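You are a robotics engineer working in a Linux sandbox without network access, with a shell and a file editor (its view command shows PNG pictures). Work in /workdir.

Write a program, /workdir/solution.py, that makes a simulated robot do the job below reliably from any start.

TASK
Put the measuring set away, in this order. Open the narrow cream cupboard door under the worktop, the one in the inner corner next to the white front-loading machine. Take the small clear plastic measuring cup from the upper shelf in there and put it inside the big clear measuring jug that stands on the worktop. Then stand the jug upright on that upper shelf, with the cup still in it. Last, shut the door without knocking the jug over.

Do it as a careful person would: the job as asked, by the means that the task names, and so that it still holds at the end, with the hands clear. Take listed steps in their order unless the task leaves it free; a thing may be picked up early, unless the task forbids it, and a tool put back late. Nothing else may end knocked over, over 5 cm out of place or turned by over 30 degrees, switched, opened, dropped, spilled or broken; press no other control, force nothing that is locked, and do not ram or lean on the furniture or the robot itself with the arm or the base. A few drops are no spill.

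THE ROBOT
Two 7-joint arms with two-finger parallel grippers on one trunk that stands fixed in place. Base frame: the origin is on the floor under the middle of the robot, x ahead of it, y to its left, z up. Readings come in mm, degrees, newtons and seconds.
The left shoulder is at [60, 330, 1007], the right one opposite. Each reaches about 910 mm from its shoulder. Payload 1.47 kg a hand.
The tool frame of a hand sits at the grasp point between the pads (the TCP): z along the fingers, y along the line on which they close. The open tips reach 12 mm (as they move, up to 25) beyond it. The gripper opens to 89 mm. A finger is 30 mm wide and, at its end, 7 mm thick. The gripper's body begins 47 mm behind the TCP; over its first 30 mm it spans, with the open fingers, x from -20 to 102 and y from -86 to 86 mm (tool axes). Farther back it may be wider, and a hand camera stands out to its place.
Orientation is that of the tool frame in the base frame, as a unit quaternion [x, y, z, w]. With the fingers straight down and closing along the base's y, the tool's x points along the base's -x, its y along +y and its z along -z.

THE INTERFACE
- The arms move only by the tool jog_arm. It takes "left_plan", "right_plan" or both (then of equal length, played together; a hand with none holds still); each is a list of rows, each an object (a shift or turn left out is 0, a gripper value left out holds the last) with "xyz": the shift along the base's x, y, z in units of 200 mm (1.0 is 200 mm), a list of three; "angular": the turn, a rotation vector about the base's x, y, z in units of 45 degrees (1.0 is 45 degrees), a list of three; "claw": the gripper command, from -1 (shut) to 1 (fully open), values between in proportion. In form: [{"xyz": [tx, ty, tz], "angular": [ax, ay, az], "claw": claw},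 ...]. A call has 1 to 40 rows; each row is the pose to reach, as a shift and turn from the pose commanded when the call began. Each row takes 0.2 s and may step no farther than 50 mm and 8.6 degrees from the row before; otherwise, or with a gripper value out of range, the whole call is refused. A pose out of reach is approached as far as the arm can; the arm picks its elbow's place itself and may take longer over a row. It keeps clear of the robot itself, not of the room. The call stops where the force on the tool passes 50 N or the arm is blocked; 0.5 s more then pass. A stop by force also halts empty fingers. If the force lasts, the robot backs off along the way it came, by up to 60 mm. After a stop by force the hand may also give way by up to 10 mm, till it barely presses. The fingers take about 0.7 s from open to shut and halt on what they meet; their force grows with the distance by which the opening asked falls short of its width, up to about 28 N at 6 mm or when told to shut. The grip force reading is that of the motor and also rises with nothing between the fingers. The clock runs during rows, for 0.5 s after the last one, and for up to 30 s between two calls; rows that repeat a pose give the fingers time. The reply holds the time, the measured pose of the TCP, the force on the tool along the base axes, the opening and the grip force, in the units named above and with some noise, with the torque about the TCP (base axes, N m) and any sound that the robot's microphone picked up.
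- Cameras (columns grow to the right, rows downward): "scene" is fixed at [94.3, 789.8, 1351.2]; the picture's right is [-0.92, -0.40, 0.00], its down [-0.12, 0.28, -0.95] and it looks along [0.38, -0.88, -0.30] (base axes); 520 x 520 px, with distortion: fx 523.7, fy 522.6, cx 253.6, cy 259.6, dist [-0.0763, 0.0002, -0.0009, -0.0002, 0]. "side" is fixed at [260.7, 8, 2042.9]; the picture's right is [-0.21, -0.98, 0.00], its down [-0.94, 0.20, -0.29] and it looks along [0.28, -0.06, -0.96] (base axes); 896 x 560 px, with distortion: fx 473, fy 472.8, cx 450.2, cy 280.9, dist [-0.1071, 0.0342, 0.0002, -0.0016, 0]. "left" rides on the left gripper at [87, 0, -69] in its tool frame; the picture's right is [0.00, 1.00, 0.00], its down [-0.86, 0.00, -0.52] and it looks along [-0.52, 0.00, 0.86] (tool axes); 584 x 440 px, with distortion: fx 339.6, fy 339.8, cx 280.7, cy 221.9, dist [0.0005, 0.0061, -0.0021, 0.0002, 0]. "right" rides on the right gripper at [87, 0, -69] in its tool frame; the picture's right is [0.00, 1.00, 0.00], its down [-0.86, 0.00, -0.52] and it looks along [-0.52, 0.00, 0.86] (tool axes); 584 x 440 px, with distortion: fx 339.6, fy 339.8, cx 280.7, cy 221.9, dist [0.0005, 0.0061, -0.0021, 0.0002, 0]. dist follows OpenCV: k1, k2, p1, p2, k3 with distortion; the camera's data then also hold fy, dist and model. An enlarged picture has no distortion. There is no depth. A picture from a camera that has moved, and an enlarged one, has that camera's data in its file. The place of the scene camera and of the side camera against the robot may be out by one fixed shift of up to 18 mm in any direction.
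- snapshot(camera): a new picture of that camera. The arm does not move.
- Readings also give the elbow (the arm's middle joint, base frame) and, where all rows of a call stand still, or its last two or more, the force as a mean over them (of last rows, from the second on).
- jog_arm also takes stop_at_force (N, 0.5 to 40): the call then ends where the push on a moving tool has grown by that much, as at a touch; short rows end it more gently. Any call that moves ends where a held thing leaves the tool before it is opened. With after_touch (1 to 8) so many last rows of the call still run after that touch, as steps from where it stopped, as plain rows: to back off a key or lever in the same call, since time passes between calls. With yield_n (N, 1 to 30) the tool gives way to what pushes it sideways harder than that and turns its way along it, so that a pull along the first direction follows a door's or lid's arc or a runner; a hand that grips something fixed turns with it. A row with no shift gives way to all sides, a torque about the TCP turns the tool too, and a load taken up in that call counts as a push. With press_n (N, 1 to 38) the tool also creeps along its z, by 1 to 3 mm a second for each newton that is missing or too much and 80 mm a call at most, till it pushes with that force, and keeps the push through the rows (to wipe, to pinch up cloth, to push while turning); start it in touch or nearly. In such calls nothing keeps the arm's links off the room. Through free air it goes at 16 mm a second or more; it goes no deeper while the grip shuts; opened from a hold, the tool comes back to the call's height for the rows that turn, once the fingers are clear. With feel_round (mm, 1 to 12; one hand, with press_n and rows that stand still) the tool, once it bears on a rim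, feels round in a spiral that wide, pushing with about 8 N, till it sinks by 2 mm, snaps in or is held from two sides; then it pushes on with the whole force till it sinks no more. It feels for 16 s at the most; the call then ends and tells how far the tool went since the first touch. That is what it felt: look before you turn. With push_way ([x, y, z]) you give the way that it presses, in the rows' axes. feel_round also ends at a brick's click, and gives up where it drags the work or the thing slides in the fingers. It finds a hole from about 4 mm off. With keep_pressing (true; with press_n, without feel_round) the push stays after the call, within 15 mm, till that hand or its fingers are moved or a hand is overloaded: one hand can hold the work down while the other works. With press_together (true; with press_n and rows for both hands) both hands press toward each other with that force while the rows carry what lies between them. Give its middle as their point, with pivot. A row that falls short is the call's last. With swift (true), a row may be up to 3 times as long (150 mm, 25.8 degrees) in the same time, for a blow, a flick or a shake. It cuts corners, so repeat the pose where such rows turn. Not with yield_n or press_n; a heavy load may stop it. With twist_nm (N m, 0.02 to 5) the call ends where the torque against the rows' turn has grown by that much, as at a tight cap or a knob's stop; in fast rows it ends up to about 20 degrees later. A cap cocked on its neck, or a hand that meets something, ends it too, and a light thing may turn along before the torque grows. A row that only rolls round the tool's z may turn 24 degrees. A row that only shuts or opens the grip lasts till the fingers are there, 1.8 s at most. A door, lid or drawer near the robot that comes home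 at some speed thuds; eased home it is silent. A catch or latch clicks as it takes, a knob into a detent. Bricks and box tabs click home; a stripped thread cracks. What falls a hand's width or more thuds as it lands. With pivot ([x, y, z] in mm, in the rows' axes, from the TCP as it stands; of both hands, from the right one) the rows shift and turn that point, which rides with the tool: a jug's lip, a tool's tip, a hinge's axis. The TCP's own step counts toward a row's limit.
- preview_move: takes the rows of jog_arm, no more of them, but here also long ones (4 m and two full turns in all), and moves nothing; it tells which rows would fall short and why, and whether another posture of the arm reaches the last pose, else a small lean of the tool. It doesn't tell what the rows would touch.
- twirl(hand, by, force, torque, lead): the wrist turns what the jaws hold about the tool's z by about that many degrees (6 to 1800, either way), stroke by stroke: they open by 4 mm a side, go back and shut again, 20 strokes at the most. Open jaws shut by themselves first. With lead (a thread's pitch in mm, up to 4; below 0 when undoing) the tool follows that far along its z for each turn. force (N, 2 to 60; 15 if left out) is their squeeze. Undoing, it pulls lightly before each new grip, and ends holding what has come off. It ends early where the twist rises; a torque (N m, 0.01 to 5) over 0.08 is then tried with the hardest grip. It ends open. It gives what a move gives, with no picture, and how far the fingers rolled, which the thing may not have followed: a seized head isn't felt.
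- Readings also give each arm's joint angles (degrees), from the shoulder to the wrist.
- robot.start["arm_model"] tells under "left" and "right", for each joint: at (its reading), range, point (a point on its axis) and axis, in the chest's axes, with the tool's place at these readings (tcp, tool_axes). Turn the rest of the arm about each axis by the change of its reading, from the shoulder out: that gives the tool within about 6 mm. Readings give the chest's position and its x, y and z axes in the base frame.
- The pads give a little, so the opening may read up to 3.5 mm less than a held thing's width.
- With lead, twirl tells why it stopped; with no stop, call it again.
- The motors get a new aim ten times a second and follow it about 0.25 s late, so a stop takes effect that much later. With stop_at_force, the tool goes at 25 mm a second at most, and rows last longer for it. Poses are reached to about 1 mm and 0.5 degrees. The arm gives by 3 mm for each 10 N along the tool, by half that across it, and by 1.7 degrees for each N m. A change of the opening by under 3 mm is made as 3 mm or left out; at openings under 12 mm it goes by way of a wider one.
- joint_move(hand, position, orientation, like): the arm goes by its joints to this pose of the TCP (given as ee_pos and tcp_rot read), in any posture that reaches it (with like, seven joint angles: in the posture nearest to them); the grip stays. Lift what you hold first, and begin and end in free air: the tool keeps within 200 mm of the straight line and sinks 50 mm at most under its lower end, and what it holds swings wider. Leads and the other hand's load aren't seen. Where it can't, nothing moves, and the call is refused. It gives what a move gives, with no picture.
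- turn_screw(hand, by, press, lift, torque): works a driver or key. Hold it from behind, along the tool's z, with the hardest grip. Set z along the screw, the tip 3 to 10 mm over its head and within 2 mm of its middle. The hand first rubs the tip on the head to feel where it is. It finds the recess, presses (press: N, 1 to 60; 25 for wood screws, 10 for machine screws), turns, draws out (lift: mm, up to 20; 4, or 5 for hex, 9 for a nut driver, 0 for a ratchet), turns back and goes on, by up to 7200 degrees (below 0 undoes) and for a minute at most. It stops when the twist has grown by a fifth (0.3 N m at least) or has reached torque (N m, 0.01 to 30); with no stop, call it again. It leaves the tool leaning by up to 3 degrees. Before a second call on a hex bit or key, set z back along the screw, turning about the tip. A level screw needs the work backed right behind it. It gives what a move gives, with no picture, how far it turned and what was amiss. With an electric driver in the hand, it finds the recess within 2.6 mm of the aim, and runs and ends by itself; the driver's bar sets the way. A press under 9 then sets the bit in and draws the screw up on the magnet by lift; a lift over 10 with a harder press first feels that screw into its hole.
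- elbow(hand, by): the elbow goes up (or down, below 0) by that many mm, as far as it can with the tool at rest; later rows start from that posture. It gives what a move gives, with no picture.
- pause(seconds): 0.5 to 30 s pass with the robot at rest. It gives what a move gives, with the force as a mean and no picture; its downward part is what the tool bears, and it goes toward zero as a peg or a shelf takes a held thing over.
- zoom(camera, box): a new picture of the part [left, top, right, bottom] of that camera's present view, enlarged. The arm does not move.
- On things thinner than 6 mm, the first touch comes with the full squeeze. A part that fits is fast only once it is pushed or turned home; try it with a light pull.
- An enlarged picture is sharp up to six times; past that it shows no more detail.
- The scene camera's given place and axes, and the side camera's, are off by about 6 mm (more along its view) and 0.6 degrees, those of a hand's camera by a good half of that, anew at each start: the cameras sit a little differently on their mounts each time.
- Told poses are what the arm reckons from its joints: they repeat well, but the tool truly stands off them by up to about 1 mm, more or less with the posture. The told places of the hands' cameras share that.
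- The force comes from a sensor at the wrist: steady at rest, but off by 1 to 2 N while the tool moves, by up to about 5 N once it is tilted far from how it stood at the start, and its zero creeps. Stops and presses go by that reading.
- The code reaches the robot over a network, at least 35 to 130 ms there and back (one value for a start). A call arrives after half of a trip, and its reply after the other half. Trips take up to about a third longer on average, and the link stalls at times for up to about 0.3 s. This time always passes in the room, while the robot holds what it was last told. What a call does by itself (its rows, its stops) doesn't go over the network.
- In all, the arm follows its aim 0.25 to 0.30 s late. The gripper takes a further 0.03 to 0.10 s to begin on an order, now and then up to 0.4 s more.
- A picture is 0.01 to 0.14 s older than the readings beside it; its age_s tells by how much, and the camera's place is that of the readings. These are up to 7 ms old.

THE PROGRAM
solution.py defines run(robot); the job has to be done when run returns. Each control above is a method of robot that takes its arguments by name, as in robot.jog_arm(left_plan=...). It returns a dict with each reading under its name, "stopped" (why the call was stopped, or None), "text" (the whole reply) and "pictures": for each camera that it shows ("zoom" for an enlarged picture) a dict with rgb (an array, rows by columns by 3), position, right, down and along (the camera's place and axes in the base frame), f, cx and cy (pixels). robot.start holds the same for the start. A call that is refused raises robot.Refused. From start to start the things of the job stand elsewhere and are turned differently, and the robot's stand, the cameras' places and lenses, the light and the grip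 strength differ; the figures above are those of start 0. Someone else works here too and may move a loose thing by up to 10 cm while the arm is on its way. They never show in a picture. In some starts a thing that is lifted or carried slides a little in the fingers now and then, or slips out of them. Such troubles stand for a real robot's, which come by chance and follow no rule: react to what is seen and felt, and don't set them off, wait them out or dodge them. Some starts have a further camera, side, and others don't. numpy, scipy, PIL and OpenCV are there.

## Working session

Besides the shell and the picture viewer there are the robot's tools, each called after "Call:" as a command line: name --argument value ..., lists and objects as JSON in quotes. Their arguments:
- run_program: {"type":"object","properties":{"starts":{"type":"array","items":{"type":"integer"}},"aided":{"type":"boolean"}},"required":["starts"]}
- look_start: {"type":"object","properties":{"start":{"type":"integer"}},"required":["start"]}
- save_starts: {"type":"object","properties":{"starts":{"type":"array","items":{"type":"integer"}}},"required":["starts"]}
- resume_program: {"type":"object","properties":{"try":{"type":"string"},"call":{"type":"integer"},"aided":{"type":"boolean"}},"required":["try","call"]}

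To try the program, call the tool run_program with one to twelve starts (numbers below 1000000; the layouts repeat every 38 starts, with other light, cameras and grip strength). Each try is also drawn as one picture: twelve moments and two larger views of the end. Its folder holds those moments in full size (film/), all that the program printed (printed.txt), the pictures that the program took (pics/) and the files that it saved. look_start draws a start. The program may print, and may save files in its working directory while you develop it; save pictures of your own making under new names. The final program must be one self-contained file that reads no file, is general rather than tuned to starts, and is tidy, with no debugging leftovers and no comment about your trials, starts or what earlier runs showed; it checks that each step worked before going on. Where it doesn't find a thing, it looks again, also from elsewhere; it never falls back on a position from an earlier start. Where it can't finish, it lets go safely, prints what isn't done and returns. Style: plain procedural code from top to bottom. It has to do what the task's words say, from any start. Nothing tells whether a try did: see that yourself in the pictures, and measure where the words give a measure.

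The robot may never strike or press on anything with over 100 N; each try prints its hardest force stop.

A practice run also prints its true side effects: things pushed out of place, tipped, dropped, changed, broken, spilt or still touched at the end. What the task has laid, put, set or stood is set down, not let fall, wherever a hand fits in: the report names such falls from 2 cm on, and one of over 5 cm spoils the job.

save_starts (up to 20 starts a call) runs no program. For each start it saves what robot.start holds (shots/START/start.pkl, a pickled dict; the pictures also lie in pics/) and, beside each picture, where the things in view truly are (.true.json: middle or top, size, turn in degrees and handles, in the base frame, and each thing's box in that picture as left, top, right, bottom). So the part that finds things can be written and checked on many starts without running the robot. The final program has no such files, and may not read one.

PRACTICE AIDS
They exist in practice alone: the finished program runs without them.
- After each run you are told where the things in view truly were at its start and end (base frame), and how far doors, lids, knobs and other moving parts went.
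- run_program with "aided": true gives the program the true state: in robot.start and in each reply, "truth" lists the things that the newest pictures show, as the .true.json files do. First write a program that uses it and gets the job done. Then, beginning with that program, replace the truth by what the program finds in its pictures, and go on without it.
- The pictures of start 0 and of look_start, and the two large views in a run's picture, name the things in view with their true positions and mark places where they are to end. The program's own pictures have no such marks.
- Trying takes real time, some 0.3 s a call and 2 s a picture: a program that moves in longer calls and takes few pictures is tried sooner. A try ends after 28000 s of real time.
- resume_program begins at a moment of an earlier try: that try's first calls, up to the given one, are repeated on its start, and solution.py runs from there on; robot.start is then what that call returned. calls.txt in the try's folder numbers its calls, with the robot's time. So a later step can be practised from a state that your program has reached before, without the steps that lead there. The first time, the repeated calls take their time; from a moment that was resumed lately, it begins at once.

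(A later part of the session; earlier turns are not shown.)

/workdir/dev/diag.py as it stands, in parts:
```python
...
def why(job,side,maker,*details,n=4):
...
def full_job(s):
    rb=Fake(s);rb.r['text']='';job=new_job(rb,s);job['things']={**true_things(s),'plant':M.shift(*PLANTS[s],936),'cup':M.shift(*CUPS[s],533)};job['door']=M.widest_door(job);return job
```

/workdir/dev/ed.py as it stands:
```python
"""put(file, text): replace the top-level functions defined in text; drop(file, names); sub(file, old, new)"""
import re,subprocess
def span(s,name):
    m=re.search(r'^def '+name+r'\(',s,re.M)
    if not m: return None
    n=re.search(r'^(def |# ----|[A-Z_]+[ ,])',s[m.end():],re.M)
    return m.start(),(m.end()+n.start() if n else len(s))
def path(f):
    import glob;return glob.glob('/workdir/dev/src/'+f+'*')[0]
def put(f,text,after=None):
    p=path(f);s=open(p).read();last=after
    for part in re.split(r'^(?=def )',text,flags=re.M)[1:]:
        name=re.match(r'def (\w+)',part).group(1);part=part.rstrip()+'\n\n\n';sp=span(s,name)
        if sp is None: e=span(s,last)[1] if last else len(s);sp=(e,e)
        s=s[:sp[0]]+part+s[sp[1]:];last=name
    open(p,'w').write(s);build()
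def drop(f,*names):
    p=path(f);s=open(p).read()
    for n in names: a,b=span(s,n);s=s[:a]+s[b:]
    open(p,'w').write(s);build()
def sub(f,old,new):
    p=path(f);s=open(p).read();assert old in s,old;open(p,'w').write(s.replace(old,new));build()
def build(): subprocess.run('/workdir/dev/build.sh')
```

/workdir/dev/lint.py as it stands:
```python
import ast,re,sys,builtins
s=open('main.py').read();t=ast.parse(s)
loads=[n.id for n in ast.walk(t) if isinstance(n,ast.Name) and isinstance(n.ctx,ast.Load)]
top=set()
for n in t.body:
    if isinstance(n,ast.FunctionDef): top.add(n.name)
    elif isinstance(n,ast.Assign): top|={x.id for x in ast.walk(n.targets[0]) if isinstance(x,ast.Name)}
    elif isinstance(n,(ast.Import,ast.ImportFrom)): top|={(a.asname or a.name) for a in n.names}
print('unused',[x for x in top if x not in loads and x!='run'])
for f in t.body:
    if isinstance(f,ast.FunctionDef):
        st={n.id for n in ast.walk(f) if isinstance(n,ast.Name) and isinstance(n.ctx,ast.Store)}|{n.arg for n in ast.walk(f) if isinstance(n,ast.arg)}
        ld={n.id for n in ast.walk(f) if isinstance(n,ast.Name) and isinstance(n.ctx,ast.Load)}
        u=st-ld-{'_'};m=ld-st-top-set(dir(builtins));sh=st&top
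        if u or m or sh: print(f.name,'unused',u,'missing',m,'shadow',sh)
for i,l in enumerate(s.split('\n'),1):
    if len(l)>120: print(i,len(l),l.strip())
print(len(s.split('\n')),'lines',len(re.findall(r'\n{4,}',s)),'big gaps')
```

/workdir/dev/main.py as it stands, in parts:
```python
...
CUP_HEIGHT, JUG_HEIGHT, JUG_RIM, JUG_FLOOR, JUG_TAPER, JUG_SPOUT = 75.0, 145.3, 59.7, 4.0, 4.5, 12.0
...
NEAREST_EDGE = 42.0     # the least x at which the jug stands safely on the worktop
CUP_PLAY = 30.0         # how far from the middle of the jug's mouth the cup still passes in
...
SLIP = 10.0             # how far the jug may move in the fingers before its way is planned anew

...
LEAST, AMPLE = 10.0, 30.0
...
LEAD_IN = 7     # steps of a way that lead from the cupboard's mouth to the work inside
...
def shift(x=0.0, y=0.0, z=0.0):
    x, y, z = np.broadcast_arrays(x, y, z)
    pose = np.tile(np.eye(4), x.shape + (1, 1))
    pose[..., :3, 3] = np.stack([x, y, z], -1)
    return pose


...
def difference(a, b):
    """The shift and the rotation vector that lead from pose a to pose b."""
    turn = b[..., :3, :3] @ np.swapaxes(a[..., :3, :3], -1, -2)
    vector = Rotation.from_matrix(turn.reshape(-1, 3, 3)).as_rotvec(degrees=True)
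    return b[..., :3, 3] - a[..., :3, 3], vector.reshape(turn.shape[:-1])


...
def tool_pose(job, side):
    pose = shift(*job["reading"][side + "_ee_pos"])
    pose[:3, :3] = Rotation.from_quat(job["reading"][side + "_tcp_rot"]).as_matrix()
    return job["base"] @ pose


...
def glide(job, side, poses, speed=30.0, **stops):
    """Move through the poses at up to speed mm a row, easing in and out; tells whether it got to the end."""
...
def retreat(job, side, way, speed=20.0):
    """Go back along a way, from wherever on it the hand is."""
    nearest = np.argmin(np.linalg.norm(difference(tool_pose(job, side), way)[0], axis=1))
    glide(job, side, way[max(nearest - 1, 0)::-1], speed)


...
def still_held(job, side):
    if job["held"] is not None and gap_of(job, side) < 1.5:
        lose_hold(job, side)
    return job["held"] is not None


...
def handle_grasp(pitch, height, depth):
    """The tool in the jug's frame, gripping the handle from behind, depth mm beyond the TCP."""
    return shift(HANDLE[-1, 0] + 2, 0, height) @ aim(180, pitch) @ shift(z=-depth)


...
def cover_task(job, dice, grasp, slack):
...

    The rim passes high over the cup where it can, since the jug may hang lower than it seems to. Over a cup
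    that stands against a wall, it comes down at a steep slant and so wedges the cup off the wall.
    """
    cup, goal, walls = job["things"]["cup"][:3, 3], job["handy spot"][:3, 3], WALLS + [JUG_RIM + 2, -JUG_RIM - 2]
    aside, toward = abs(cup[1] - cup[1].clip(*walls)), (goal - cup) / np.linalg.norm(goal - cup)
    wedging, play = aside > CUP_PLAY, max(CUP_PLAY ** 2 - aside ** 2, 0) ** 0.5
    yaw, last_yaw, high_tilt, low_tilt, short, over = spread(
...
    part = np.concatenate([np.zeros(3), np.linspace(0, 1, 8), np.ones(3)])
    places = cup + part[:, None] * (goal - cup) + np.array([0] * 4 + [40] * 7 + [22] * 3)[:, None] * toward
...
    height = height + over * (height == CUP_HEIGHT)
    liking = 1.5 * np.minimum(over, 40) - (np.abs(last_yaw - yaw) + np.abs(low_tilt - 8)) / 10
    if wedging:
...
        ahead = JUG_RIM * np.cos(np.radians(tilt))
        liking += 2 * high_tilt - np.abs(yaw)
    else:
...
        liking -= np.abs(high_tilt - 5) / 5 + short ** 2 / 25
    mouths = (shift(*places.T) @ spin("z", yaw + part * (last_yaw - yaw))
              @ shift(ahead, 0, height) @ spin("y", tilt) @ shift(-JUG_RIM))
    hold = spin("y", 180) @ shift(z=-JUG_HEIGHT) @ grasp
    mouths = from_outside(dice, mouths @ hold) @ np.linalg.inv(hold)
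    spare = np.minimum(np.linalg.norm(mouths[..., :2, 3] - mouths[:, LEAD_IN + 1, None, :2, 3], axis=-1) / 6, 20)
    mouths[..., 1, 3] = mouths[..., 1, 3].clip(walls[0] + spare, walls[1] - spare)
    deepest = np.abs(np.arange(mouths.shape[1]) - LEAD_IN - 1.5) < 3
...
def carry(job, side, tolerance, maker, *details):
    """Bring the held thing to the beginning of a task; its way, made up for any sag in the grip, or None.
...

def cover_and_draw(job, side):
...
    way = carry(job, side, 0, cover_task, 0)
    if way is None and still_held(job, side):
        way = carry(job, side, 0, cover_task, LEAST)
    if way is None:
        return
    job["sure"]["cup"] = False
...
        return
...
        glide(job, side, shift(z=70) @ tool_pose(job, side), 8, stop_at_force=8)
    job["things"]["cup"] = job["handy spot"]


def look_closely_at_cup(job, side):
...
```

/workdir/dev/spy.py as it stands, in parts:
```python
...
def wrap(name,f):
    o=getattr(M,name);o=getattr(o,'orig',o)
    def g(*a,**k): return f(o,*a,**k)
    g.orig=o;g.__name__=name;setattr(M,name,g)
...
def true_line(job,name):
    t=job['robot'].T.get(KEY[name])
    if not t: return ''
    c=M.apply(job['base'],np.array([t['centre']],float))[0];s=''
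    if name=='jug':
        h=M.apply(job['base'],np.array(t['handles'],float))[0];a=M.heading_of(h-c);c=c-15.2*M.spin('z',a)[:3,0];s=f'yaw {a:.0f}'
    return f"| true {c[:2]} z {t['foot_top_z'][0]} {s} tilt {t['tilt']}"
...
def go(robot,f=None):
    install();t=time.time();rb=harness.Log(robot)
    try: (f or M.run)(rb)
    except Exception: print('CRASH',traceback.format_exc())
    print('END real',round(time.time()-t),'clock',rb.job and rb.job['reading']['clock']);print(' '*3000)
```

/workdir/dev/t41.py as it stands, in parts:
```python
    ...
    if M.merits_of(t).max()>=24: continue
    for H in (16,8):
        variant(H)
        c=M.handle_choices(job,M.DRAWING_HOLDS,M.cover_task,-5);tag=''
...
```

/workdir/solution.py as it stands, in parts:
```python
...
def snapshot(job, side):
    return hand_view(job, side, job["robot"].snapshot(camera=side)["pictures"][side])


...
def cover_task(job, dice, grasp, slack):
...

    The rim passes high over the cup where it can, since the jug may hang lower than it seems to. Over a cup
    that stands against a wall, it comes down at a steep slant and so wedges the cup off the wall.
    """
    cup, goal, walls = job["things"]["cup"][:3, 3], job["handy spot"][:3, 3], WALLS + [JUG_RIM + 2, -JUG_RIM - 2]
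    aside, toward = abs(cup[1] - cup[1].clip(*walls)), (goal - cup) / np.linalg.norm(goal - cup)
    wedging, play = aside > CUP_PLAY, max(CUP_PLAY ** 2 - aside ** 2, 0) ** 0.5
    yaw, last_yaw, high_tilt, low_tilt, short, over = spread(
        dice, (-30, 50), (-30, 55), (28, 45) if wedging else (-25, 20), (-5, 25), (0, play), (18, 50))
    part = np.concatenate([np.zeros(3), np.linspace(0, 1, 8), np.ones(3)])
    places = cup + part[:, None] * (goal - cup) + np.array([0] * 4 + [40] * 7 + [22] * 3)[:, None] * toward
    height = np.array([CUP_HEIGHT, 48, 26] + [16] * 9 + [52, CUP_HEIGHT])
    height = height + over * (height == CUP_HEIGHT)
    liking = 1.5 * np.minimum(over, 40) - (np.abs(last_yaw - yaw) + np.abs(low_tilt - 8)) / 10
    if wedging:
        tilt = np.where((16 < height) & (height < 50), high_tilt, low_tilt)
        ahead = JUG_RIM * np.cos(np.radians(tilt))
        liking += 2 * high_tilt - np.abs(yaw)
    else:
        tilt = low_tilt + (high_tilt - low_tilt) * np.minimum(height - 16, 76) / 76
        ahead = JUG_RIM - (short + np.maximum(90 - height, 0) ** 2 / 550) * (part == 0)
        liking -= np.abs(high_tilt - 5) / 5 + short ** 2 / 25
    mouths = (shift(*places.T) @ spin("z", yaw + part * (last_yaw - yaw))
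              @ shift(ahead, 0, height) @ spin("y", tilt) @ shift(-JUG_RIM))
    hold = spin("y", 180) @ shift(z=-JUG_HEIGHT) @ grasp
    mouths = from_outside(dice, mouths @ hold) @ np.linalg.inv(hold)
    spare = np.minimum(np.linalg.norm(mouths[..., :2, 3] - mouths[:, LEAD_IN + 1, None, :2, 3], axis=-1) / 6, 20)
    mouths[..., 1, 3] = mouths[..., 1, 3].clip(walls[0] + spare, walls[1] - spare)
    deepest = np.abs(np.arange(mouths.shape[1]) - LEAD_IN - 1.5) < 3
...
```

```bash
cd /workdir/dev && md5sum main.py ../solution.py && diff -r src src_045 && python - <<'EOF'
from ed import *
sub('10','CUP_PLAY = 30.0         # how far from the middle of the jug\'s mouth the cup still passes in\n',
    'CUP_PLAY = 30.0         # how far from the middle of the jug\'s mouth the cup still passes in\n'
    'DRAWING_HEIGHT = 8.0    # of the jug\'s rim over the shelf: a cup that is pushed low down slides and doesn\'t topple\n')
sub('60','(28, 45) if wedging else (-25, 20), (-5, 25), (0, play), (18, 50))','(28, 45) if wedging else (-35, 20), (0, 25), (0, play), (18, 50))')
sub('60','[CUP_HEIGHT, 48, 26] + [16] * 9 + [52, CUP_HEIGHT]','[CUP_HEIGHT, 48, 26] + [DRAWING_HEIGHT] * 9 + [52, CUP_HEIGHT]')
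sub('60','np.where((16 < height) & (height < 50), high_tilt, low_tilt)','np.where((DRAWING_HEIGHT < height) & (height < 50), high_tilt, low_tilt)')
sub('60','np.minimum(height - 16, 76) / 76','np.interp(height, (DRAWING_HEIGHT, 92), (0, 1))')
sub('60','** 2 / 550','** 2 / 450')
put('70','''
def cover_and_draw(job, side):
    """With the jug in the hand, cover the cup and draw it to the handy spot; the rim may meet the shelf early."""
    way = carry(job, side, 0, cover_task, 0)
    if way is None and still_held(job, side):
        way = carry(job, side, 0, cover_task, LEAST)
    if way is None:
        return
    job["sure"]["cup"] = False
    down, onward = np.split(way, [LEAD_IN + 4])
    if glide(job, side, down[:-3], 12, stop_at_force=8):
        glide(job, side, down[-3:], 5, stop_at_force=5)
    short = np.linalg.norm(difference(tool_pose(job, side), down[-1])[0])
    if short > 12:
        retreat(job, side, down, 12)
        return
    if not glide(job, side, shift(z=short) @ onward, 8, stop_at_force=8):
        glide(job, side, shift(z=70) @ tool_pose(job, side), 8, stop_at_force=8)
    job["things"]["cup"] = job["handy spot"]
''')
EOF
python lint.py; diff /tmp/main_045.py main.py
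sed -e 's/for H in (16,8):/for H in (8,8):/; s/        variant(H)/        job["stock"]={}/' t41.py > t42.py
(python t42.py 19 32 10 18 > o1.txt 2>&1 &) ; timeout 500 python t42.py 2 12 9 14 > o2.txt 2>&1; sleep 20; cat o1.txt o2.txt | sort -n -s -k1,1
```

```text
46e568ed7577d357deb5f344f0640a38  main.py
46e568ed7577d357deb5f344f0640a38  ../solution.py
unused []
look_task unused {'job'} missing set() shadow set()
cup_side_task unused {'job'} missing set() shadow set()
shelf_task unused {'job'} missing set() shadow set()
worked unused set() missing {'refusal'} shadow set()
1776 lines 0 big gaps
56a57
> DRAWING_HEIGHT = 8.0    # of the jug's rim over the shelf: a cup that is pushed low down slides and doesn't topple
1307c1308
<         dice, (-30, 50), (-30, 55), (28, 45) if wedging else (-25, 20), (-5, 25), (0, play), (18, 50))
---
>         dice, (-30, 50), (-30, 55), (28, 45) if wedging else (-35, 20), (0, 25), (0, play), (18, 50))
1310c1311
<     height = np.array([CUP_HEIGHT, 48, 26] + [16] * 9 + [52, CUP_HEIGHT])
---
>     height = np.array([CUP_HEIGHT, 48, 26] + [DRAWING_HEIGHT] * 9 + [52, CUP_HEIGHT])
1314c1315
<         tilt = np.where((16 < height) & (height < 50), high_tilt, low_tilt)
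---
>         tilt = np.where((DRAWING_HEIGHT < height) & (height < 50), high_tilt, low_tilt)
1318,1319c1319,1320
<         tilt = low_tilt + (high_tilt - low_tilt) * np.minimum(height - 16, 76) / 76
<         ahead = JUG_RIM - (short + np.maximum(90 - height, 0) ** 2 / 550) * (part == 0)
---
>         tilt = low_tilt + (high_tilt - low_tilt) * np.interp(height, (DRAWING_HEIGHT, 92), (0, 1))
>         ahead = JUG_RIM - (short + np.maximum(90 - height, 0) ** 2 / 450) * (part == 0)
1502c1503
<     """With the jug in the hand, cover the cup and draw it to the handy spot."""
---
>     """With the jug in the hand, cover the cup and draw it to the handy spot; the rim may meet the shelf early."""
1509,1515c1510,1519
<     if (glide(job, side, way[:LEAD_IN + 1], 12, stop_at_force=8)
<             and glide(job, side, way[LEAD_IN + 1:LEAD_IN + 4], 5, stop_at_force=5)):
<         if not glide(job, side, way[LEAD_IN + 4:], 8, stop_at_force=8):
<             glide(job, side, shift(z=70) @ tool_pose(job, side), 8, stop_at_force=8)
<         job["things"]["cup"] = job["handy spot"]
<     else:
<         retreat(job, side, way[:LEAD_IN + 4], 12)
---
>     down, onward = np.split(way, [LEAD_IN + 4])
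>     if glide(job, side, down[:-3], 12, stop_at_force=8):
>         glide(job, side, down[-3:], 5, stop_at_force=5)
>     short = np.linalg.norm(difference(tool_pose(job, side), down[-1])[0])
>     if short > 12:
>         retreat(job, side, down, 12)
>         return
>     if not glide(job, side, shift(z=short) @ onward, 8, stop_at_force=8):
>         glide(job, side, shift(z=70) @ tool_pose(job, side), 8, stop_at_force=8)
>     job["things"]["cup"] = job["handy spot"]
2 8 right [ 296. -218.] slack p-6 room 18/20 tilt 4 m 46 | p-15 room 28/33 tilt 0 m 85
2 8 right [ 296. -218.] slack p-6 room 17/19 tilt 3 m 57 | p-15 room 30/31 tilt 1 m 82
9 8 right [ 349. -306.] slack 
9 8 right [ 349. -306.] slack 
10 8 right [ 379. -219.]  p25 room 24/26 tilt 23 m 105 | p10 room 31/31 tilt 15 m 112 | p-6 room 22/24 tilt 5 m 101
10 8 right [ 379. -219.]  p25 room 29/30 tilt 24 m 109 | p10 room 30/32 tilt 15 m 113 | p-6 room 25/26 tilt 6 m 95
12 8 right [ 328. -281.]  p25 room 15/21 tilt 23 m 74 | p10 room 28/28 tilt 15 m 100 | p-6 room 28/35 tilt 7 m 106
12 8 right [ 328. -281.]  p25 room 11/19 tilt 22 m 48 | p10 room 30/33 tilt 17 m 93 | p-6 room 33/35 tilt 7 m 92
14 8 right [ 340. -244.]  p25 room 31/37 tilt 25 m 115 | p10 room 33/35 tilt 17 m 117 | p-6 room 31/33 tilt 6 m 110
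14 8 right [ 340. -244.]  p25 room 32/37 tilt 25 m 116 | p10 room 31/38 tilt 16 m 116 | p-6 room 30/36 tilt 7 m 107
18 8 right [ 351. -224.]  p25 room 31/36 tilt 24 m 93 | p10 room 30/36 tilt 15 m 112 | p-6 room 30/34 tilt 6 m 91
18 8 right [ 351. -224.]  p25 room 29/34 tilt 24 m 82 | p10 room 30/35 tilt 15 m 118 | p-6 room 29/29 tilt 6 m 112
19 8 right [ 388. -310.] slack p-15 room 12/15 tilt 3 m 69
19 8 right [ 388. -310.] slack p-15 room 10/14 tilt 3 m 55
32 8 right [ 281. -328.]  p25 room 12/15 tilt 22 m 131
32 8 right [ 281. -328.]  p25 room 15/19 tilt 22 m 118 | p10 room 14/19 tilt 19 m 125
```

```bash
cd /workdir/dev && cat t39.py; cat > t43.py <<'EOF'
import os;os.environ['OMP_NUM_THREADS']='1'
from diag import *
import sys
np.set_printoptions(precision=0,suppress=True,linewidth=200)
for s in map(int,sys.argv[1:]):
    job=full_job(s);job['random']=np.random.default_rng(s);job['sure']={}
    print(s,'cup',job['things']['cup'][:3,3],'door',job['door'])
    for h in M.SIDES:
        sh=job['arms'][h]['points'][0];print(h,'shoulder',sh,'dist',np.linalg.norm(sh-job['things']['cup'][:3,3]).round())
        for hold in (M.FINGERTIP_HOLD,):
            why(job,h,M.cover_task,M.handle_grasp(*hold),0,n=2)
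EOF
timeout 500 python t43.py 9 19 2
```

```text
import os;os.environ['OMP_NUM_THREADS']='1'
from diag import *
import diag,sys
np.set_printoptions(precision=0,suppress=True,linewidth=200)
MS=inspect.getsource(M.margins);CS=inspect.getsource(M.cover_task);PS=diag.src
def variant(ease=.08,play=0,roll=0):
    exec(MS.replace('0.08)',f'{ease})'),M.__dict__);exec(PS.replace('0.08)',f'{ease})'),M.__dict__)
    c=CS.replace('** 2 / 550',f'** 2 / {5476/(9.96+play)}')
    if roll: c=c.replace('short, over = spread(','short, over, roll = spread(').replace('(18, 50))',f'(18, 50), (-{roll},{roll}))').replace('@ spin("y", tilt) @','@ spin("y", tilt) @ spin("x", roll) @')
    exec(c,M.__dict__);M.DICE=11
def polish(job,h,g,gens=45):
    R=job['random'];d=R.random((2000,M.DICE));s=R.uniform(*job['arms'][h]['range'],(2000,7));pool=None
    for k in range(gens):
        t=M.cover_task(job,d,g,0);kept,j,b,room=M.try_dice(job,h,t,s);new=(d[kept],j,b,room,t['ways'][kept])
        pool=new if pool is None else tuple(np.concatenate(p) for p in zip(pool,new))
        o=M.best_of_each_kind(pool[1],2*pool[3],30) if k<12 else np.argsort(-pool[3])[:20];pool=tuple(p[o] for p in pool)
        i=R.integers(len(o),size=(3,200));F=R.uniform(0,1,(200,1));st=10**R.uniform(-2,-.7,(200,1))
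        d=(pool[0][i[0]]+F*(pool[0][i[1]]-pool[0][i[2]])+R.normal(size=(200,M.DICE))*st).clip(0,1);s=pool[1][i[0]]+R.normal(size=(200,7))*100*st
    k=np.argmax(pool[3]);post,e=M.follow(job['arms'][h],pool[2][k],pool[4][k:k+1]);p,room=M.parts(job,h,post,e,t['gap'],t['load'],t['door'],t['busy'])
    return f"{pool[3][k]:.1f} "+' '.join(f'{NAMES[j]}={p[j,0].min():.0f}@{p[j,0].argmin()}' for j in (0,5,6))+f" balls {[(int(b),int(room[0].min(0)[b]),int(room[0,:,b].argmin())) for b in np.argsort(room[0].min(0))[:4]]} p {pool[4][k,10,:3,3]} q {post[0,10]} dice {(pool[0][k]*100).astype(int)}"
if __name__=='__main__':
  s=int(sys.argv[1]);job=full_job(s);job['random']=np.random.default_rng(s);job['sure']={};M.choose_worker(job);h=job['worker']
  for a in sys.argv[2:]:
    hold,kw=eval(a);variant(**kw);t=time.time();print(s,a,polish(job,h,M.handle_grasp(*hold)),round(time.time()-t),flush=True)
9 cup [ 349. -306.  533.] door 70.0
left shoulder [-696. -450. 1007.] dist 1156.0Traceback (most recent call last):
  File "/workdir/dev/t43.py", line 11, in <module>
    why(job,h,M.cover_task,M.handle_grasp(*hold),0,n=2)
    ~~~^^^^^^^^^^^^^^^^^^^^^^^^^^^^^^^^^^^^^^^^^^^^^^^^
  File "/workdir/dev/diag.py", line 8, in why
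    task=M.options_alone(job,side,maker,*details);M.LEAST=L
  File "/workdir/dev/main.py", line 750, in options_alone
    return options(job, side, maker, *details)
  File "/workdir/dev/main.py", line 417, in options
    task = maker(job, dice, *details)
  File "/workdir/dev/main.py", line 1304, in cover_task
    cup, goal, walls = job["things"]["cup"][:3, 3], job["handy spot"][:3, 3], WALLS + [JUG_RIM + 2, -JUG_RIM - 2]
                                                    ~~~^^^^^^^^^^^^^^
KeyError: 'handy spot'
```

```bash
cd /workdir/dev && sed -i "s/job\['sure'\]={}$/job['sure']={};M.choose_worker(job)/" t43.py && timeout 560 python t43.py 9 19 2
```

```text
9 cup [ 349. -306.  533.] door 70.0
left shoulder [-696. -450. 1007.] dist 1156.0
left -127 room=-137@12 trunk=-67@2 other=237@10 self1=243@0 self2=175@18 limit=-132@0 ease=-604@10 ball 72 p [205.0, -278.0, 651.0] z [0.96, -0.08, -0.28] [69, 116, -89, 65, -169, 50, 94]
left -127 room=-278@7 trunk=-61@2 other=271@5 self1=227@0 self2=178@7 limit=-159@20 ease=-565@7 ball 54 p [205.0, -280.0, 654.0] z [0.95, -0.07, -0.3] [33, 113, -157, 5, -145, 10, 116]
right shoulder [-229. -916. 1007.] dist 965.0
right -16 room=-16@10 trunk=152@20 other=186@20 self1=346@20 self2=168@20 limit=47@10 ease=3@10 ball 29 p [202.0, -291.0, 647.0] z [0.96, 0.03, -0.26] [32, 98, -25, 34, -66, 56, -54]
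right -17 room=-17@10 trunk=122@7 other=206@20 self1=345@18 self2=150@0 limit=26@7 ease=-4@7 ball 30 p [204.0, -290.0, 647.0] z [0.96, 0.03, -0.26] [28, 98, -14, 32, -77, 59, -53]
19 cup [ 388. -310.  533.] door 70.0
left shoulder [-746. -350. 1007.] dist 1230.0
left -226 room=-213@15 trunk=-86@5 other=295@15 self1=235@17 self2=32@11 limit=-487@20 ease=-1331@10 ball 65 p [252.0, -316.0, 652.0] z [0.92, 0.26, -0.29] [-140, -140, 34, 7, -68, -93, -263]
left -228 room=-421@10 trunk=-79@6 other=121@7 self1=312@0 self2=162@17 limit=-505@12 ease=-751@6 ball 53 p [251.0, -314.0, 651.0] z [0.93, 0.24, -0.29] [-128, -115, -26, 9, -332, 44, -13]
right shoulder [-279. -816. 1007.] dist 962.0
right -1 room=-1@10 trunk=151@0 other=175@0 self1=321@0 self2=161@20 limit=46@8 ease=6@10 ball 30 p [248.0, -271.0, 649.0] z [0.95, -0.14, -0.27] [24, 98, -29, 35, -60, 54, -55]
right -1 room=-0@10 trunk=131@0 other=156@0 self1=321@0 self2=173@20 limit=37@10 ease=-1@10 ball 30 p [250.0, -271.0, 649.0] z [0.95, -0.15, -0.27] [27, 102, -44, 34, -42, 51, -59]
2 cup [ 296. -218.  533.] door 70.0
left shoulder [-896. -350. 1007.] dist 1290.0
left -300 room=-279@9 trunk=-67@11 other=-0@13 self1=243@8 self2=151@11 limit=-320@7 ease=-1131@8 ball 72 p [156.0, -279.0, 649.0] z [0.88, 0.38, -0.28] [35, 108, 148, 0, -210, 47, -91]
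left -302 room=-487@14 trunk=-69@18 other=220@4 self1=306@18 self2=153@15 limit=-88@2 ease=-1100@15 ball 51 p [155.0, -257.0, 654.0] z [0.92, 0.26, -0.3] [8, 83, 45, 25, -108, 1, -149]
right shoulder [-429. -817. 1007.] dist 1053.0
right 22 room=24@10 trunk=167@10 other=463@20 self1=314@20 self2=138@20 limit=50@10 ease=22@10 ball 30 p [145.0, -248.0, 648.0] z [0.94, 0.19, -0.27] [-7, 97, 38, 41, -148, 55, -54]
right 22 room=24@10 trunk=168@10 other=463@20 self1=314@20 self2=138@20 limit=50@10 ease=22@10 ball 30 p [145.0, -248.0, 648.0] z [0.94, 0.19, -0.27] [-6, 97, 37, 41, -147, 55, -54]
```

```bash
cd /workdir/dev && cat s_full.py; cat harness.py | head -60; cat digest.py | head -40
```

```text
import sys;sys.path.insert(0,'/workdir/dev')
import spy
def run(robot): spy.go(robot)
"""Development only: logs calls and views, gives the truth."""
import os
os.environ['OMP_NUM_THREADS']='1'
import pickle,time,numpy as np,vis,sim
import main as M
np.set_printoptions(precision=1,suppress=True,linewidth=200)
class Log:
    def __init__(s,robot): s.robot=robot;s.start=robot.start;s.Refused=robot.Refused;s.T={};s.note(robot.start);s.job=None;s.n=0
    def note(s,r):
        t=r.get('truth') or []
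        if isinstance(t,dict): t=t.get('things') or sum((v if isinstance(v,list) else v.get('things',[]) for v in t.values() if isinstance(v,(list,dict))),[])
        for x in t: s.T[x['name']]=x
    def __getattr__(s,name):
        f=getattr(s.robot,name)
        def g(**kw):
            r=f(**kw);s.n+=1;s.note(r);j=s.job
            h=kw.get('hand') or ('left' if 'left_plan' in kw else 'right' if 'right_plan' in kw else None)
            rest={k:(len(v) if k.endswith('plan') else v) for k,v in kw.items()}
            if h and j:
                k={**j,'reading':r}
                print(f'  [{s.n}] {name}',rest,'t',r['clock'],'p',M.tool_pose(k,h)[:3,3],'F',k['base'][:3,:3]@r[h+'_force'],'gap',M.gap_of(k,h),'STOP '+str(r['stopped']) if r.get('stopped') else '',[l for l in r['text'].split('\n') if 'sound' in l.lower() or 'heard' in l.lower()] or '')
            else: print(f'  [{s.n}] {name}',rest)
            return r
        return g
def layout_of(st):
    best=None
    for s in range(38):
        o=pickle.load(open(f'/workdir/shots/{s}/start.pkl','rb'))
        d=np.abs(o['pictures']['left']['rgb'][::8,::8].astype(float)/o['pictures']['left']['rgb'].mean((0,1))-st['pictures']['left']['rgb'][::8,::8]/st['pictures']['left']['rgb'].mean((0,1))).mean()
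        if best is None or d<best[0]: best=(d,s)
    return best[1]
def begin(robot,s=None):
    rb=Log(robot)
    if s is None:
        j=rb.T.get('measuring jug')
        s=min(range(38),key=lambda k:np.linalg.norm(np.subtract(vis.truth(k)['measuring jug']['centre'],j['centre']))) if j else layout_of(robot.start)
    job=sim.new_job(rb,s);rb.job=job;job['things']=sim.true_things(s);job['layout']=s
    print('layout',s,{k:v[:2,3] for k,v in job['things'].items()})
    pr=getattr(M.plan_route,'orig',M.plan_route)
    def plan(job,side,task):
        t=time.time();r=pr(job,side,task);print('   route',side,len(task['room']),r and sim.route_least(job,side,r),round(time.time()-t,1));return r
    plan.orig=pr;M.plan_route=plan
    return job
def true_cup(job):
    c=job['robot'].T.get('egg water measure')
    return None if c is None else np.linalg.inv(sim.room_of(job['layout']))@M.shift(*c['centre'][:2],c['foot_top_z'][0])
def keep(job,name,view):
    if view is not None:
        n=job['robot'].n
        pickle.dump({**view,'truth':dict(job['robot'].T),'layout':job['layout'],'room':job['room'],'reading':{k:v for k,v in job['reading'].items() if k!='pictures'}},open(f'v{n:03d}_{name}.pkl','wb'))
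def true_pose(job,name):
    if name=='cup': return true_cup(job)
    j=job['robot'].T['measuring jug'];X=sim.true_things(job['layout'],job['robot'].T)['jug'];X[2,3]=j['foot_top_z'][0];return X
def report(job,tag):
    T=job['robot'].T;o=[]
    for n,k in (('jug','measuring jug'),('cup','egg water measure')):
        if k in T: X=true_pose(job,n);o.append(f"{n} {X[:3,3]} yaw {M.heading_of(X[:,0]):.0f} tilt {T[k]['tilt']}")
    print('TRUE',tag,' | '.join(o))
def aided_look(job,side,name):
    keep(job,name+'near',M.snapshot(job,side));report(job,'look '+name)
"""digest.py RUNPREFIX: step sequence and anomalies of spy logs"""
import sys,glob,re,numpy as np
AB={'search':'S','restage_jug':'RJ','pick':'p','set_aside':'a','cover_and_draw':'COV','lower_cup_into_jug':'NEST','shelve_jug':'SHELF','shut_door':'SHUT','open_door':'OPEN','lose_hold':'LOST','let_go':'LETGO'}
def nums(s): return np.array(re.findall(r'-?\d+\.?\d*',s),float)
for pre in sys.argv[1:]:
  for d in sorted(glob.glob(f'/workdir/runs/{pre}*'),key=lambda d:int(d.split('start')[1])):
    L=open(d+'/printed.txt').read().split('\n');seq=[];odd=[]
    for l in L:
        w=l.split()
        if l.startswith('>>') and w[1] in AB: seq.append(AB[w[1]]+(w[3][0] if w[1]=='pick' else w[2][0] if w[1]=='search' else ''))
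        if l.startswith('<<') and w[-1]=='False': seq.append('!'+w[1])
        m=re.match(r'\s+FIT\[(\d+)\] (\w+) (\w*) ?\[(.*?)\] yaw (\S+) tilt (\S+) q (\S+) share (\S+)(?: \| true \[(.*?)\] z (\S+) (?:yaw (\S+))? ?tilt (\S+))?',l)
        if m:
            n,who,name,p,yaw,tilt,q,sh,tp,tz,tyaw,tt=m.groups();q=float(q)
            if who=='fit_standing' and tp:
                e=nums(p)[:2]-nums(tp);thr=.4 if name=='jug' else .26 if nums(p)[2]<800 else .48
                dy=(float(yaw)-float(tyaw)+180)%360-180 if tyaw else 0
                if np.linalg.norm(e)>10 or q*min(float(sh)/.7,1)**.5<thr*1.15 or abs(dy)>5 or float(tt)>3: odd.append(f'[{n}]{name}@{nums(p)[2]:.0f} e{np.round(e).astype(int)} dy{dy:.0f} q{q} s{sh} tt{tt}')
            if who=='cup_on_fingers' and q<.72: odd.append(f'[{n}]held cup q{q}')
            if who=='refine_room' and (q<.8 or abs(nums(p)[1])>6): odd.append(f'refine {nums(p)[1]} q{q}')
            if who=='fit_room' and q<1: odd.append(f'room q{q}')
        if 'GRASP' in l and (float(w[2])>9 or float(w[4])>8 or w[6]=='False'): odd.append(f'G{w[0][5:]}m{w[2]} e{w[4]} q{q}'+' UNSURE'*(w[6]=='False'))
        if 'route' in l and 'None' in l: odd.append('noroute')
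        if 'heard' in l.lower() and 'click' not in l or 'CRASH' in l or 'Not done' in l or ('STOP' in l and 'as was asked' not in l): odd.append(l.strip()[:8]+'..'+l.strip()[-110:])
        if l.startswith('END'): seq.append(l[4:])
    print(d.split('/')[-1],' '.join(seq))
    if odd: print('     ',' | '.join(odd))
```

```bash
cd /workdir/dev && cat > s_draw.py <<'EOF'
import sys;sys.path.insert(0,'/workdir/dev')
import spy
def glide(o,job,side,*a,**k):
    r=o(job,side,*a,**k)
    if sys._getframe(2).f_code.co_name=='cover_and_draw':
        job['robot'].snapshot(camera=side)
        print('   DRAW ran',r,'jug',spy.true_line(job,'jug'),'cup',spy.true_line(job,'cup'),'held z',job['robot'].T['measuring jug']['centre'][2])
    return r
spy.wrap('glide',glide)
def run(robot): spy.go(robot)
EOF
cp s_draw.py ../solution.py
```

```text
(no output)
```

Call:
run_program --starts '[32,171,146,12]' --aided true

```text
start 32: the program ran to its end; ended at 481 s after 199 calls; force stops 0; side effects: none; picture: runs/054_start32/film.png
truly, at the start (base frame, mm): corner cupboard door middle [604.0, -120.0, 530.0], turned to 0.0 degrees (shut 0.0, open 72.0); measuring jug middle [624.0, -352.0, 1008.0], turned 96.0 degrees
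truly, at the end (base frame, mm): corner cupboard door middle [604.0, -120.0, 530.0], turned to -0.0 degrees (shut 0.0, open 72.0); egg water measure middle [714.0, -260.0, 575.0], turned 26.0 degrees; measuring jug middle [711.0, -254.0, 605.0], turned 134.0 degrees
truly, parts that move: corner cupboard door turns from 0 (shut) to 72 (open) degrees: 0 at the start, 0 to 68.9 on the way, -0 at the end; tumble dryer start button slides from 0 (shut) to 2 (open) mm: -0 at the start, -0 to -0 on the way, -0 at the end; tumble dryer power button slides from 0 (shut) to 2 (open) mm: -0 at the start, -0 to -0 on the way, -0 at the end; tumble dryer programme dial turns from 0 (shut) to 300 (open) degrees: -0 at the start, -0 to -0 on the way, -0 at the end; tumble dryer door turns from 0 (shut) to 100 (open) degrees: 0 at the start, 0 to 0 on the way, 0 at the end; dishwasher door turns from 0 (shut) to 88 (open) degrees: -0 at the start, -0 to -0 on the way, -0 at the end

start 171: the program ran to its end; ended at 354 s after 122 calls; force stops 0; side effects: measuring jug tipped; picture: runs/054_start171/film.png
truly, at the start (base frame, mm): corner cupboard door middle [710.0, -84.0, 530.0], turned to 0.0 degrees (shut 0.0, open 72.0); measuring jug middle [523.0, -353.0, 1008.0], turned 120.0 degrees
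truly, at the end (base frame, mm): corner cupboard door middle [666.0, 120.0, 530.0], turned to 69.6 degrees (shut 0.0, open 72.0); egg water measure middle [881.0, -384.0, 572.0], turned -120.0 degrees; measuring jug middle [857.0, -342.0, 605.0], turned 125.0 degrees; top corner cupboard shelf top [929.0, -302.0, 533.0], turned -135.0 degrees; tumble dryer start button middle [768.0, 126.0, 762.0], slid to -0.0 (shut 0.0, open 2.0); tumble dryer power button middle [725.0, 168.0, 762.0], slid to -0.0 (shut 0.0, open 2.0); tumble dryer programme dial middle [603.0, 279.0, 778.0], turned to -0.0 degrees (shut 0.0, open 300.0); potted thyme middle [691.0, -508.0, 1046.0], turned -135.0 degrees
truly, parts that move: corner cupboard door turns from 0 (shut) to 72 (open) degrees: 0 at the start, 0 to 69.6 on the way, 69.6 at the end; tumble dryer start button slides from 0 (shut) to 2 (open) mm: -0 at the start, -0 to -0 on the way, -0 at the end; tumble dryer power button slides from 0 (shut) to 2 (open) mm: -0 at the start, -0 to -0 on the way, -0 at the end; tumble dryer programme dial turns from 0 (shut) to 300 (open) degrees: -0 at the start, -0 to -0 on the way, -0 at the end; tumble dryer door turns from 0 (shut) to 100 (open) degrees: 0 at the start, 0 to 0 on the way, 0 at the end

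start 146: the program ran to its end; ended at 813 s after 351 calls; force stops 0; side effects: none; picture: runs/054_start146/film.png
truly, at the start (base frame, mm): corner cupboard door middle [604.0, -120.0, 530.0], turned to 0.0 degrees (shut 0.0, open 72.0); measuring jug middle [624.0, -352.0, 1008.0], turned 96.0 degrees
truly, at the end (base frame, mm): corner cupboard door middle [604.0, -120.0, 530.0], turned to -0.0 degrees (shut 0.0, open 72.0); egg water measure middle [711.0, -246.0, 575.0], turned -53.0 degrees; measuring jug middle [698.0, -231.0, 605.0], turned 129.0 degrees; top corner cupboard shelf top [823.0, -337.0, 533.0], turned -135.0 degrees
truly, parts that move: corner cupboard door turns from 0 (shut) to 72 (open) degrees: 0 at the start, 0 to 69.9 on the way, -0 at the end; tumble dryer power button slides from 0 (shut) to 2 (open) mm: -0 at the start, -0 to -0 on the way, -0 at the end; tumble dryer start button slides from 0 (shut) to 2 (open) mm: -0 at the start, -0 to -0 on the way, -0 at the end; tumble dryer programme dial turns from 0 (shut) to 300 (open) degrees: -0 at the start, -0 to -0 on the way, -0 at the end; dishwasher door turns from 0 (shut) to 88 (open) degrees: -0 at the start, -0 to -0 on the way, -0 at the end; tumble dryer door turns from 0 (shut) to 100 (open) degrees: 0 at the start, 0 to 0 on the way, 0 at the end

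start 12: the program ran to its end; ended at 546 s after 222 calls; force stops 0; side effects: none; picture: runs/054_start12/film.png
truly, at the start (base frame, mm): corner cupboard door middle [675.0, -49.0, 530.0], turned to 0.0 degrees (shut 0.0, open 72.0); measuring jug middle [578.0, -236.0, 1008.0], turned 87.0 degrees
truly, at the end (base frame, mm): corner cupboard door middle [675.0, -49.0, 530.0], turned to -0.0 degrees (shut 0.0, open 72.0); egg water measure middle [757.0, -184.0, 575.0], turned -46.0 degrees; measuring jug middle [773.0, -181.0, 605.0], turned 146.0 degrees; top corner cupboard shelf top [893.0, -267.0, 533.0], turned -135.0 degrees
truly, parts that move: corner cupboard door turns from 0 (shut) to 72 (open) degrees: 0 at the start, 0 to 69.8 on the way, -0 at the end; dishwasher door turns from 0 (shut) to 88 (open) degrees: -0 at the start, -0 to -0 on the way, -0 at the end; tumble dryer start button slides from 0 (shut) to 2 (open) mm: -0 at the start, -0 to -0 on the way, -0 at the end; tumble dryer power button slides from 0 (shut) to 2 (open) mm: -0 at the start, -0 to -0 on the way, -0 at the end; tumble dryer programme dial turns from 0 (shut) to 300 (open) degrees: -0 at the start, -0 to -0 on the way, -0 at the end; washing machine start button slides from 0 (shut) to 2 (open) mm: -0 at the start, -0 to -0 on the way, -0 at the end; tumble dryer door turns from 0 (shut) to 100 (open) degrees: 0 at the start, 0 to 0 on the way, 0 at the end
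```

```bash
cd /workdir/dev && cp /tmp/main_045.py ../solution.py && R=$(ls ../runs | tail -1 | cut -c1-3) && python digest.py $R; for d in ../runs/${R}_*; do echo $d; grep -B2 DRAW $d/printed.txt | grep -v snapshot | cut -c1-220; done
```

```text
054_start12 Sj OPEN Sc RJ pj COV a Sc pc a NEST pc SHELF pj SHUT real 1334 clock 545.5
      [53]jug@936 e[4 2] dy1 q0.67 s0.31 tt1 | G[105]m9 e10 q0.53 | [156]cup@936 e[ 1 -2] dy0 q0.55 s0.96 tt0
054_start32 Sj OPEN Sc pj COV a Sc pc a NEST pc SHELF pj SHUT real 1198 clock 480.7
      [26]cup@533 e[8 4] dy0 q0.27 s1.00 tt0 | [124]cup@936 e[ 0 -1] dy0 q0.53 s1.00 tt0
054_start146 Sj OPEN Sc pj LOST !pick Sj pj COV a Sc pj COV a !set_down !lower !set_aside a Sc pc a NEST pc SHELF pj SHUT real 1973 clock 813.0
      [56] jog..0 STOP stopped in row 9 (right hand): the held thing left the tool; the commanded pose is now the measured one | G[86]m28 e2 q0.58 | G[102]m0 e14 q0.33 | G[110]m0 e15 q0.42 UNSURE | G[118]m12 e3 q0.63 | G[175]m0 e2 q0.37 UNSURE | G[197]m15 e3 q0.55 | G[216]m74 e8 q0.53 | [269]cup@936 e[-1 -1] dy0 q0.55 s1.00 tt0
054_start171 Sj OPEN Sc !draw_cup_near pj COV a !set_aside a !set_aside a !set_aside LOST Sj Sj Sj Sj Sj Sj Sj !nest_cup real 906 clock 353.1
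      refine 6.5 q1.49 | [27]cup@533 e[-5 -8] dy0 q0.28 s1.00 tt0 | [45]jug@936 e[13 -3] dy0 q0.39 s0.88 tt0 | G[47]m11 e3 q0.51 | [71] jog..3 (right hand): the arm was blocked (forearm on something outside); the commanded pose is now the measured one | [73] jog..7 (right hand): the arm was blocked (forearm on something outside); the commanded pose is now the measured one | noroute | noroute | noroute | noroute | noroute | noroute | [88]jug@533 e[-15   6] dy1 q0.4 s1.00 tt180 | [89]jug@533 e[-18  11] dy5 q0.29 s1.00 tt180 | [94]jug@533 e[-14   0] dy3 q0.44 s1.00 tt180 | [95]jug@533 e[-13   1] dy5 q0.31 s1.00 tt180 | [101]jug@533 e[-21   4] dy0 q0.46 s1.00 tt180 | [102]jug@533 e[-19   5] dy-2 q0.28 s1.00 tt180 | [106]jug@936 e[-114 -306] dy-46 q0.32 s0.74 tt180 | [107]jug@936 e[-112 -310] dy-46 q0.28 s0.76 tt180 | [110]jug@533 e[-11   1] dy1 q0.38 s1.00 tt180 | [111]jug@533 e[-11   4] dy3 q0.27 s1.00 tt180 | [118]jug@936 e[ 221 -411] dy119 q0.26 s0.78 tt180 | [119]jug@936 e[ 218 -417] dy127 q0.23 s0.81 tt180 | [121]jug@533 e[-24   0] dy2 q0.43 s1.00 tt180 | [122]jug@533 e[-24  -1] dy3 q0.3 s1.00 tt180 | Not done..Not done: put the cup into the jug; stand the jug on the shelf; shut the door
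../runs/054_start12
  [90] jog_arm {'right_plan': 25, 'stop_at_force': 8} t 257.3 p [ 208.07 -267.8   725.4 ] F [-0.92  0.78 -3.6 ] gap 21.6  
   DRAW ran True jug | true [ 311.56 -280.89] z 635.0 yaw 173 tilt 176 cup | true [ 329.71 -282.52] z 533.0  tilt 0 held z 715.0
  [92] jog_arm {'right_plan': 17, 'stop_at_force': 5} t 261.4 p [ 209.06 -266.95  646.8 ] F [-0.71  0.42 -3.2 ] gap 21.6  
   DRAW ran True jug | true [ 309.42 -280.3 ] z 542.0 yaw 173 tilt 175 cup | true [ 329.71 -282.52] z 533.0  tilt 0 held z 622.0
  [94] jog_arm {'right_plan': 36, 'stop_at_force': 8} t 273.0 p [  34.4  -261.06  727.6 ] F [-0.71  0.71 -4.  ] gap 21.6  
   DRAW ran True jug | true [ 134.37 -235.78] z 638.0 yaw -165 tilt 176 cup | true [ 170.55 -225.41] z 533.0  tilt 0 held z 716.0
../runs/054_start146
  [128] jog_arm {'right_plan': 27, 'stop_at_force': 8} t 329.4 p [ 216.77 -286.28  769.5 ] F [-0.64  0.35 -1.3 ] gap 22.0  
   DRAW ran True jug | true [ 314.34 -290.04] z 629.0 yaw 178 tilt 153 cup | true [ 280.12 -329.82] z 533.0  tilt 0 held z 733.0
  [130] jog_arm {'right_plan': 25, 'stop_at_force': 5} t 333.1 p [ 237.56 -286.25  721.2 ] F [-0.71  1.98 -1.7 ] gap 21.6 STOP stopped in row 15 (right hand): the force on the tool changed by as much as was asked; the co
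   DRAW ran False jug | true [ 329.85 -293.65] z 563.0 yaw 175 tilt 145 cup | true [ 273.75 -324.88] z 533.0  tilt 0 held z 674.0
--
  [188] jog_arm {'right_plan': 30, 'stop_at_force': 8} t 475.1 p [ 211.33 -287.07  770.5 ] F [-0.64  0.78 -1.4 ] gap 21.6  
   DRAW ran True jug | true [ 306.56 -290.88] z 632.0 yaw 177 tilt 158 cup | true [ 273.75 -324.88] z 533.0  tilt 0 held z 732.0
  [190] jog_arm {'right_plan': 24, 'stop_at_force': 5} t 480.7 p [ 210.62 -286.5   671.9 ] F [-0.28  0.85 -1.6 ] gap 21.6  
   DRAW ran True jug | true [ 305.85 -290.17] z 535.0 yaw 177 tilt 158 cup | true [ 273.03 -317.1 ] z 531.0  tilt 7 held z 634.0
  [192] jog_arm {'right_plan': 36, 'stop_at_force': 8} t 492.5 p [  76.98 -241.51  771.4 ] F [-0.5   0.92 -1.3 ] gap 21.6  
   DRAW ran True jug | true [ 168.92 -220.56] z 633.0 yaw -167 tilt 158 cup | true [ 160.49 -238.78] z 533.0  tilt 0 held z 733.0
../runs/054_start171
  [67] jog_arm {'right_plan': 29, 'stop_at_force': 8} t 212.1 p [ 246.44 -265.87  726.  ] F [-0.35  0.35 -1.3 ] gap 21.7  
   DRAW ran True jug | true [ 354.48 -286.14] z 622.0 yaw 169 tilt 170 cup | true [ 388.28 -311.01] z 533.0  tilt 0 held z 709.0
  [69] jog_arm {'right_plan': 18, 'stop_at_force': 5} t 216.4 p [ 251.25 -262.2   656.4 ] F [-0.14  0.57 -0.8 ] gap 21.7  
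   DRAW ran True jug | true [ 352.38 -279.68] z 539.0 yaw 170 tilt 176 cup | true [ 377.69 -300.38] z 531.0  tilt 6 held z 617.0
  [71] jog_arm {'right_plan': 22, 'stop_at_force': 8} t 217.6 p [ 250.25 -268.42  655.8 ] F [-0.28  0.42 -1.1 ] gap 21.7 STOP stopped in row 3 (right hand): the arm was blocked (forearm on something outside); the command
   DRAW ran False jug | true [ 350.22 -287.61] z 538.0 yaw 169 tilt 176 cup | true [ 378.39 -302.5 ] z 532.0  tilt 3 held z 616.0
  [73] jog_arm {'right_plan': 10, 'stop_at_force': 8} t 220.2 p [ 245.22 -272.87  677.2 ] F [-0.21  0.64 -1.1 ] gap 21.7 STOP stopped in row 7 (right hand): the arm was blocked (forearm on something outside); the command
   DRAW ran False jug | true [ 345.24 -292.65] z 557.0 yaw 169 tilt 175 cup | true [ 377.69 -300.38] z 532.0  tilt 4 held z 637.0
../runs/054_start32
  [64] jog_arm {'right_plan': 31, 'stop_at_force': 8} t 184.3 p [ 205.67 -282.84  764.2 ] F [-0.28 -0.14 -0.7 ] gap 21.6  
   DRAW ran True jug | true [ 304.39 -291.34] z 636.0 yaw 175 tilt 157 cup | true [ 280.04 -326.14] z 533.0  tilt 0 held z 736.0
  [66] jog_arm {'right_plan': 22, 'stop_at_force': 5} t 189.5 p [ 207.01 -282.77  661.1 ] F [-0.42  0.   -1.1 ] gap 21.6  
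   DRAW ran True jug | true [ 305.11 -290.5 ] z 533.0 yaw 176 tilt 157 cup | true [ 277.92 -319.78] z 532.0  tilt 4 held z 634.0
  [68] jog_arm {'right_plan': 37, 'stop_at_force': 8} t 201.5 p [  72.53 -244.54  765.6 ] F [-0.35 -0.21 -1.2 ] gap 21.6  
   DRAW ran True jug | true [ 167.48 -218.91] z 638.0 yaw -165 tilt 157 cup | true [ 155.62 -234.17] z 533.0  tilt 0 held z 739.0
```

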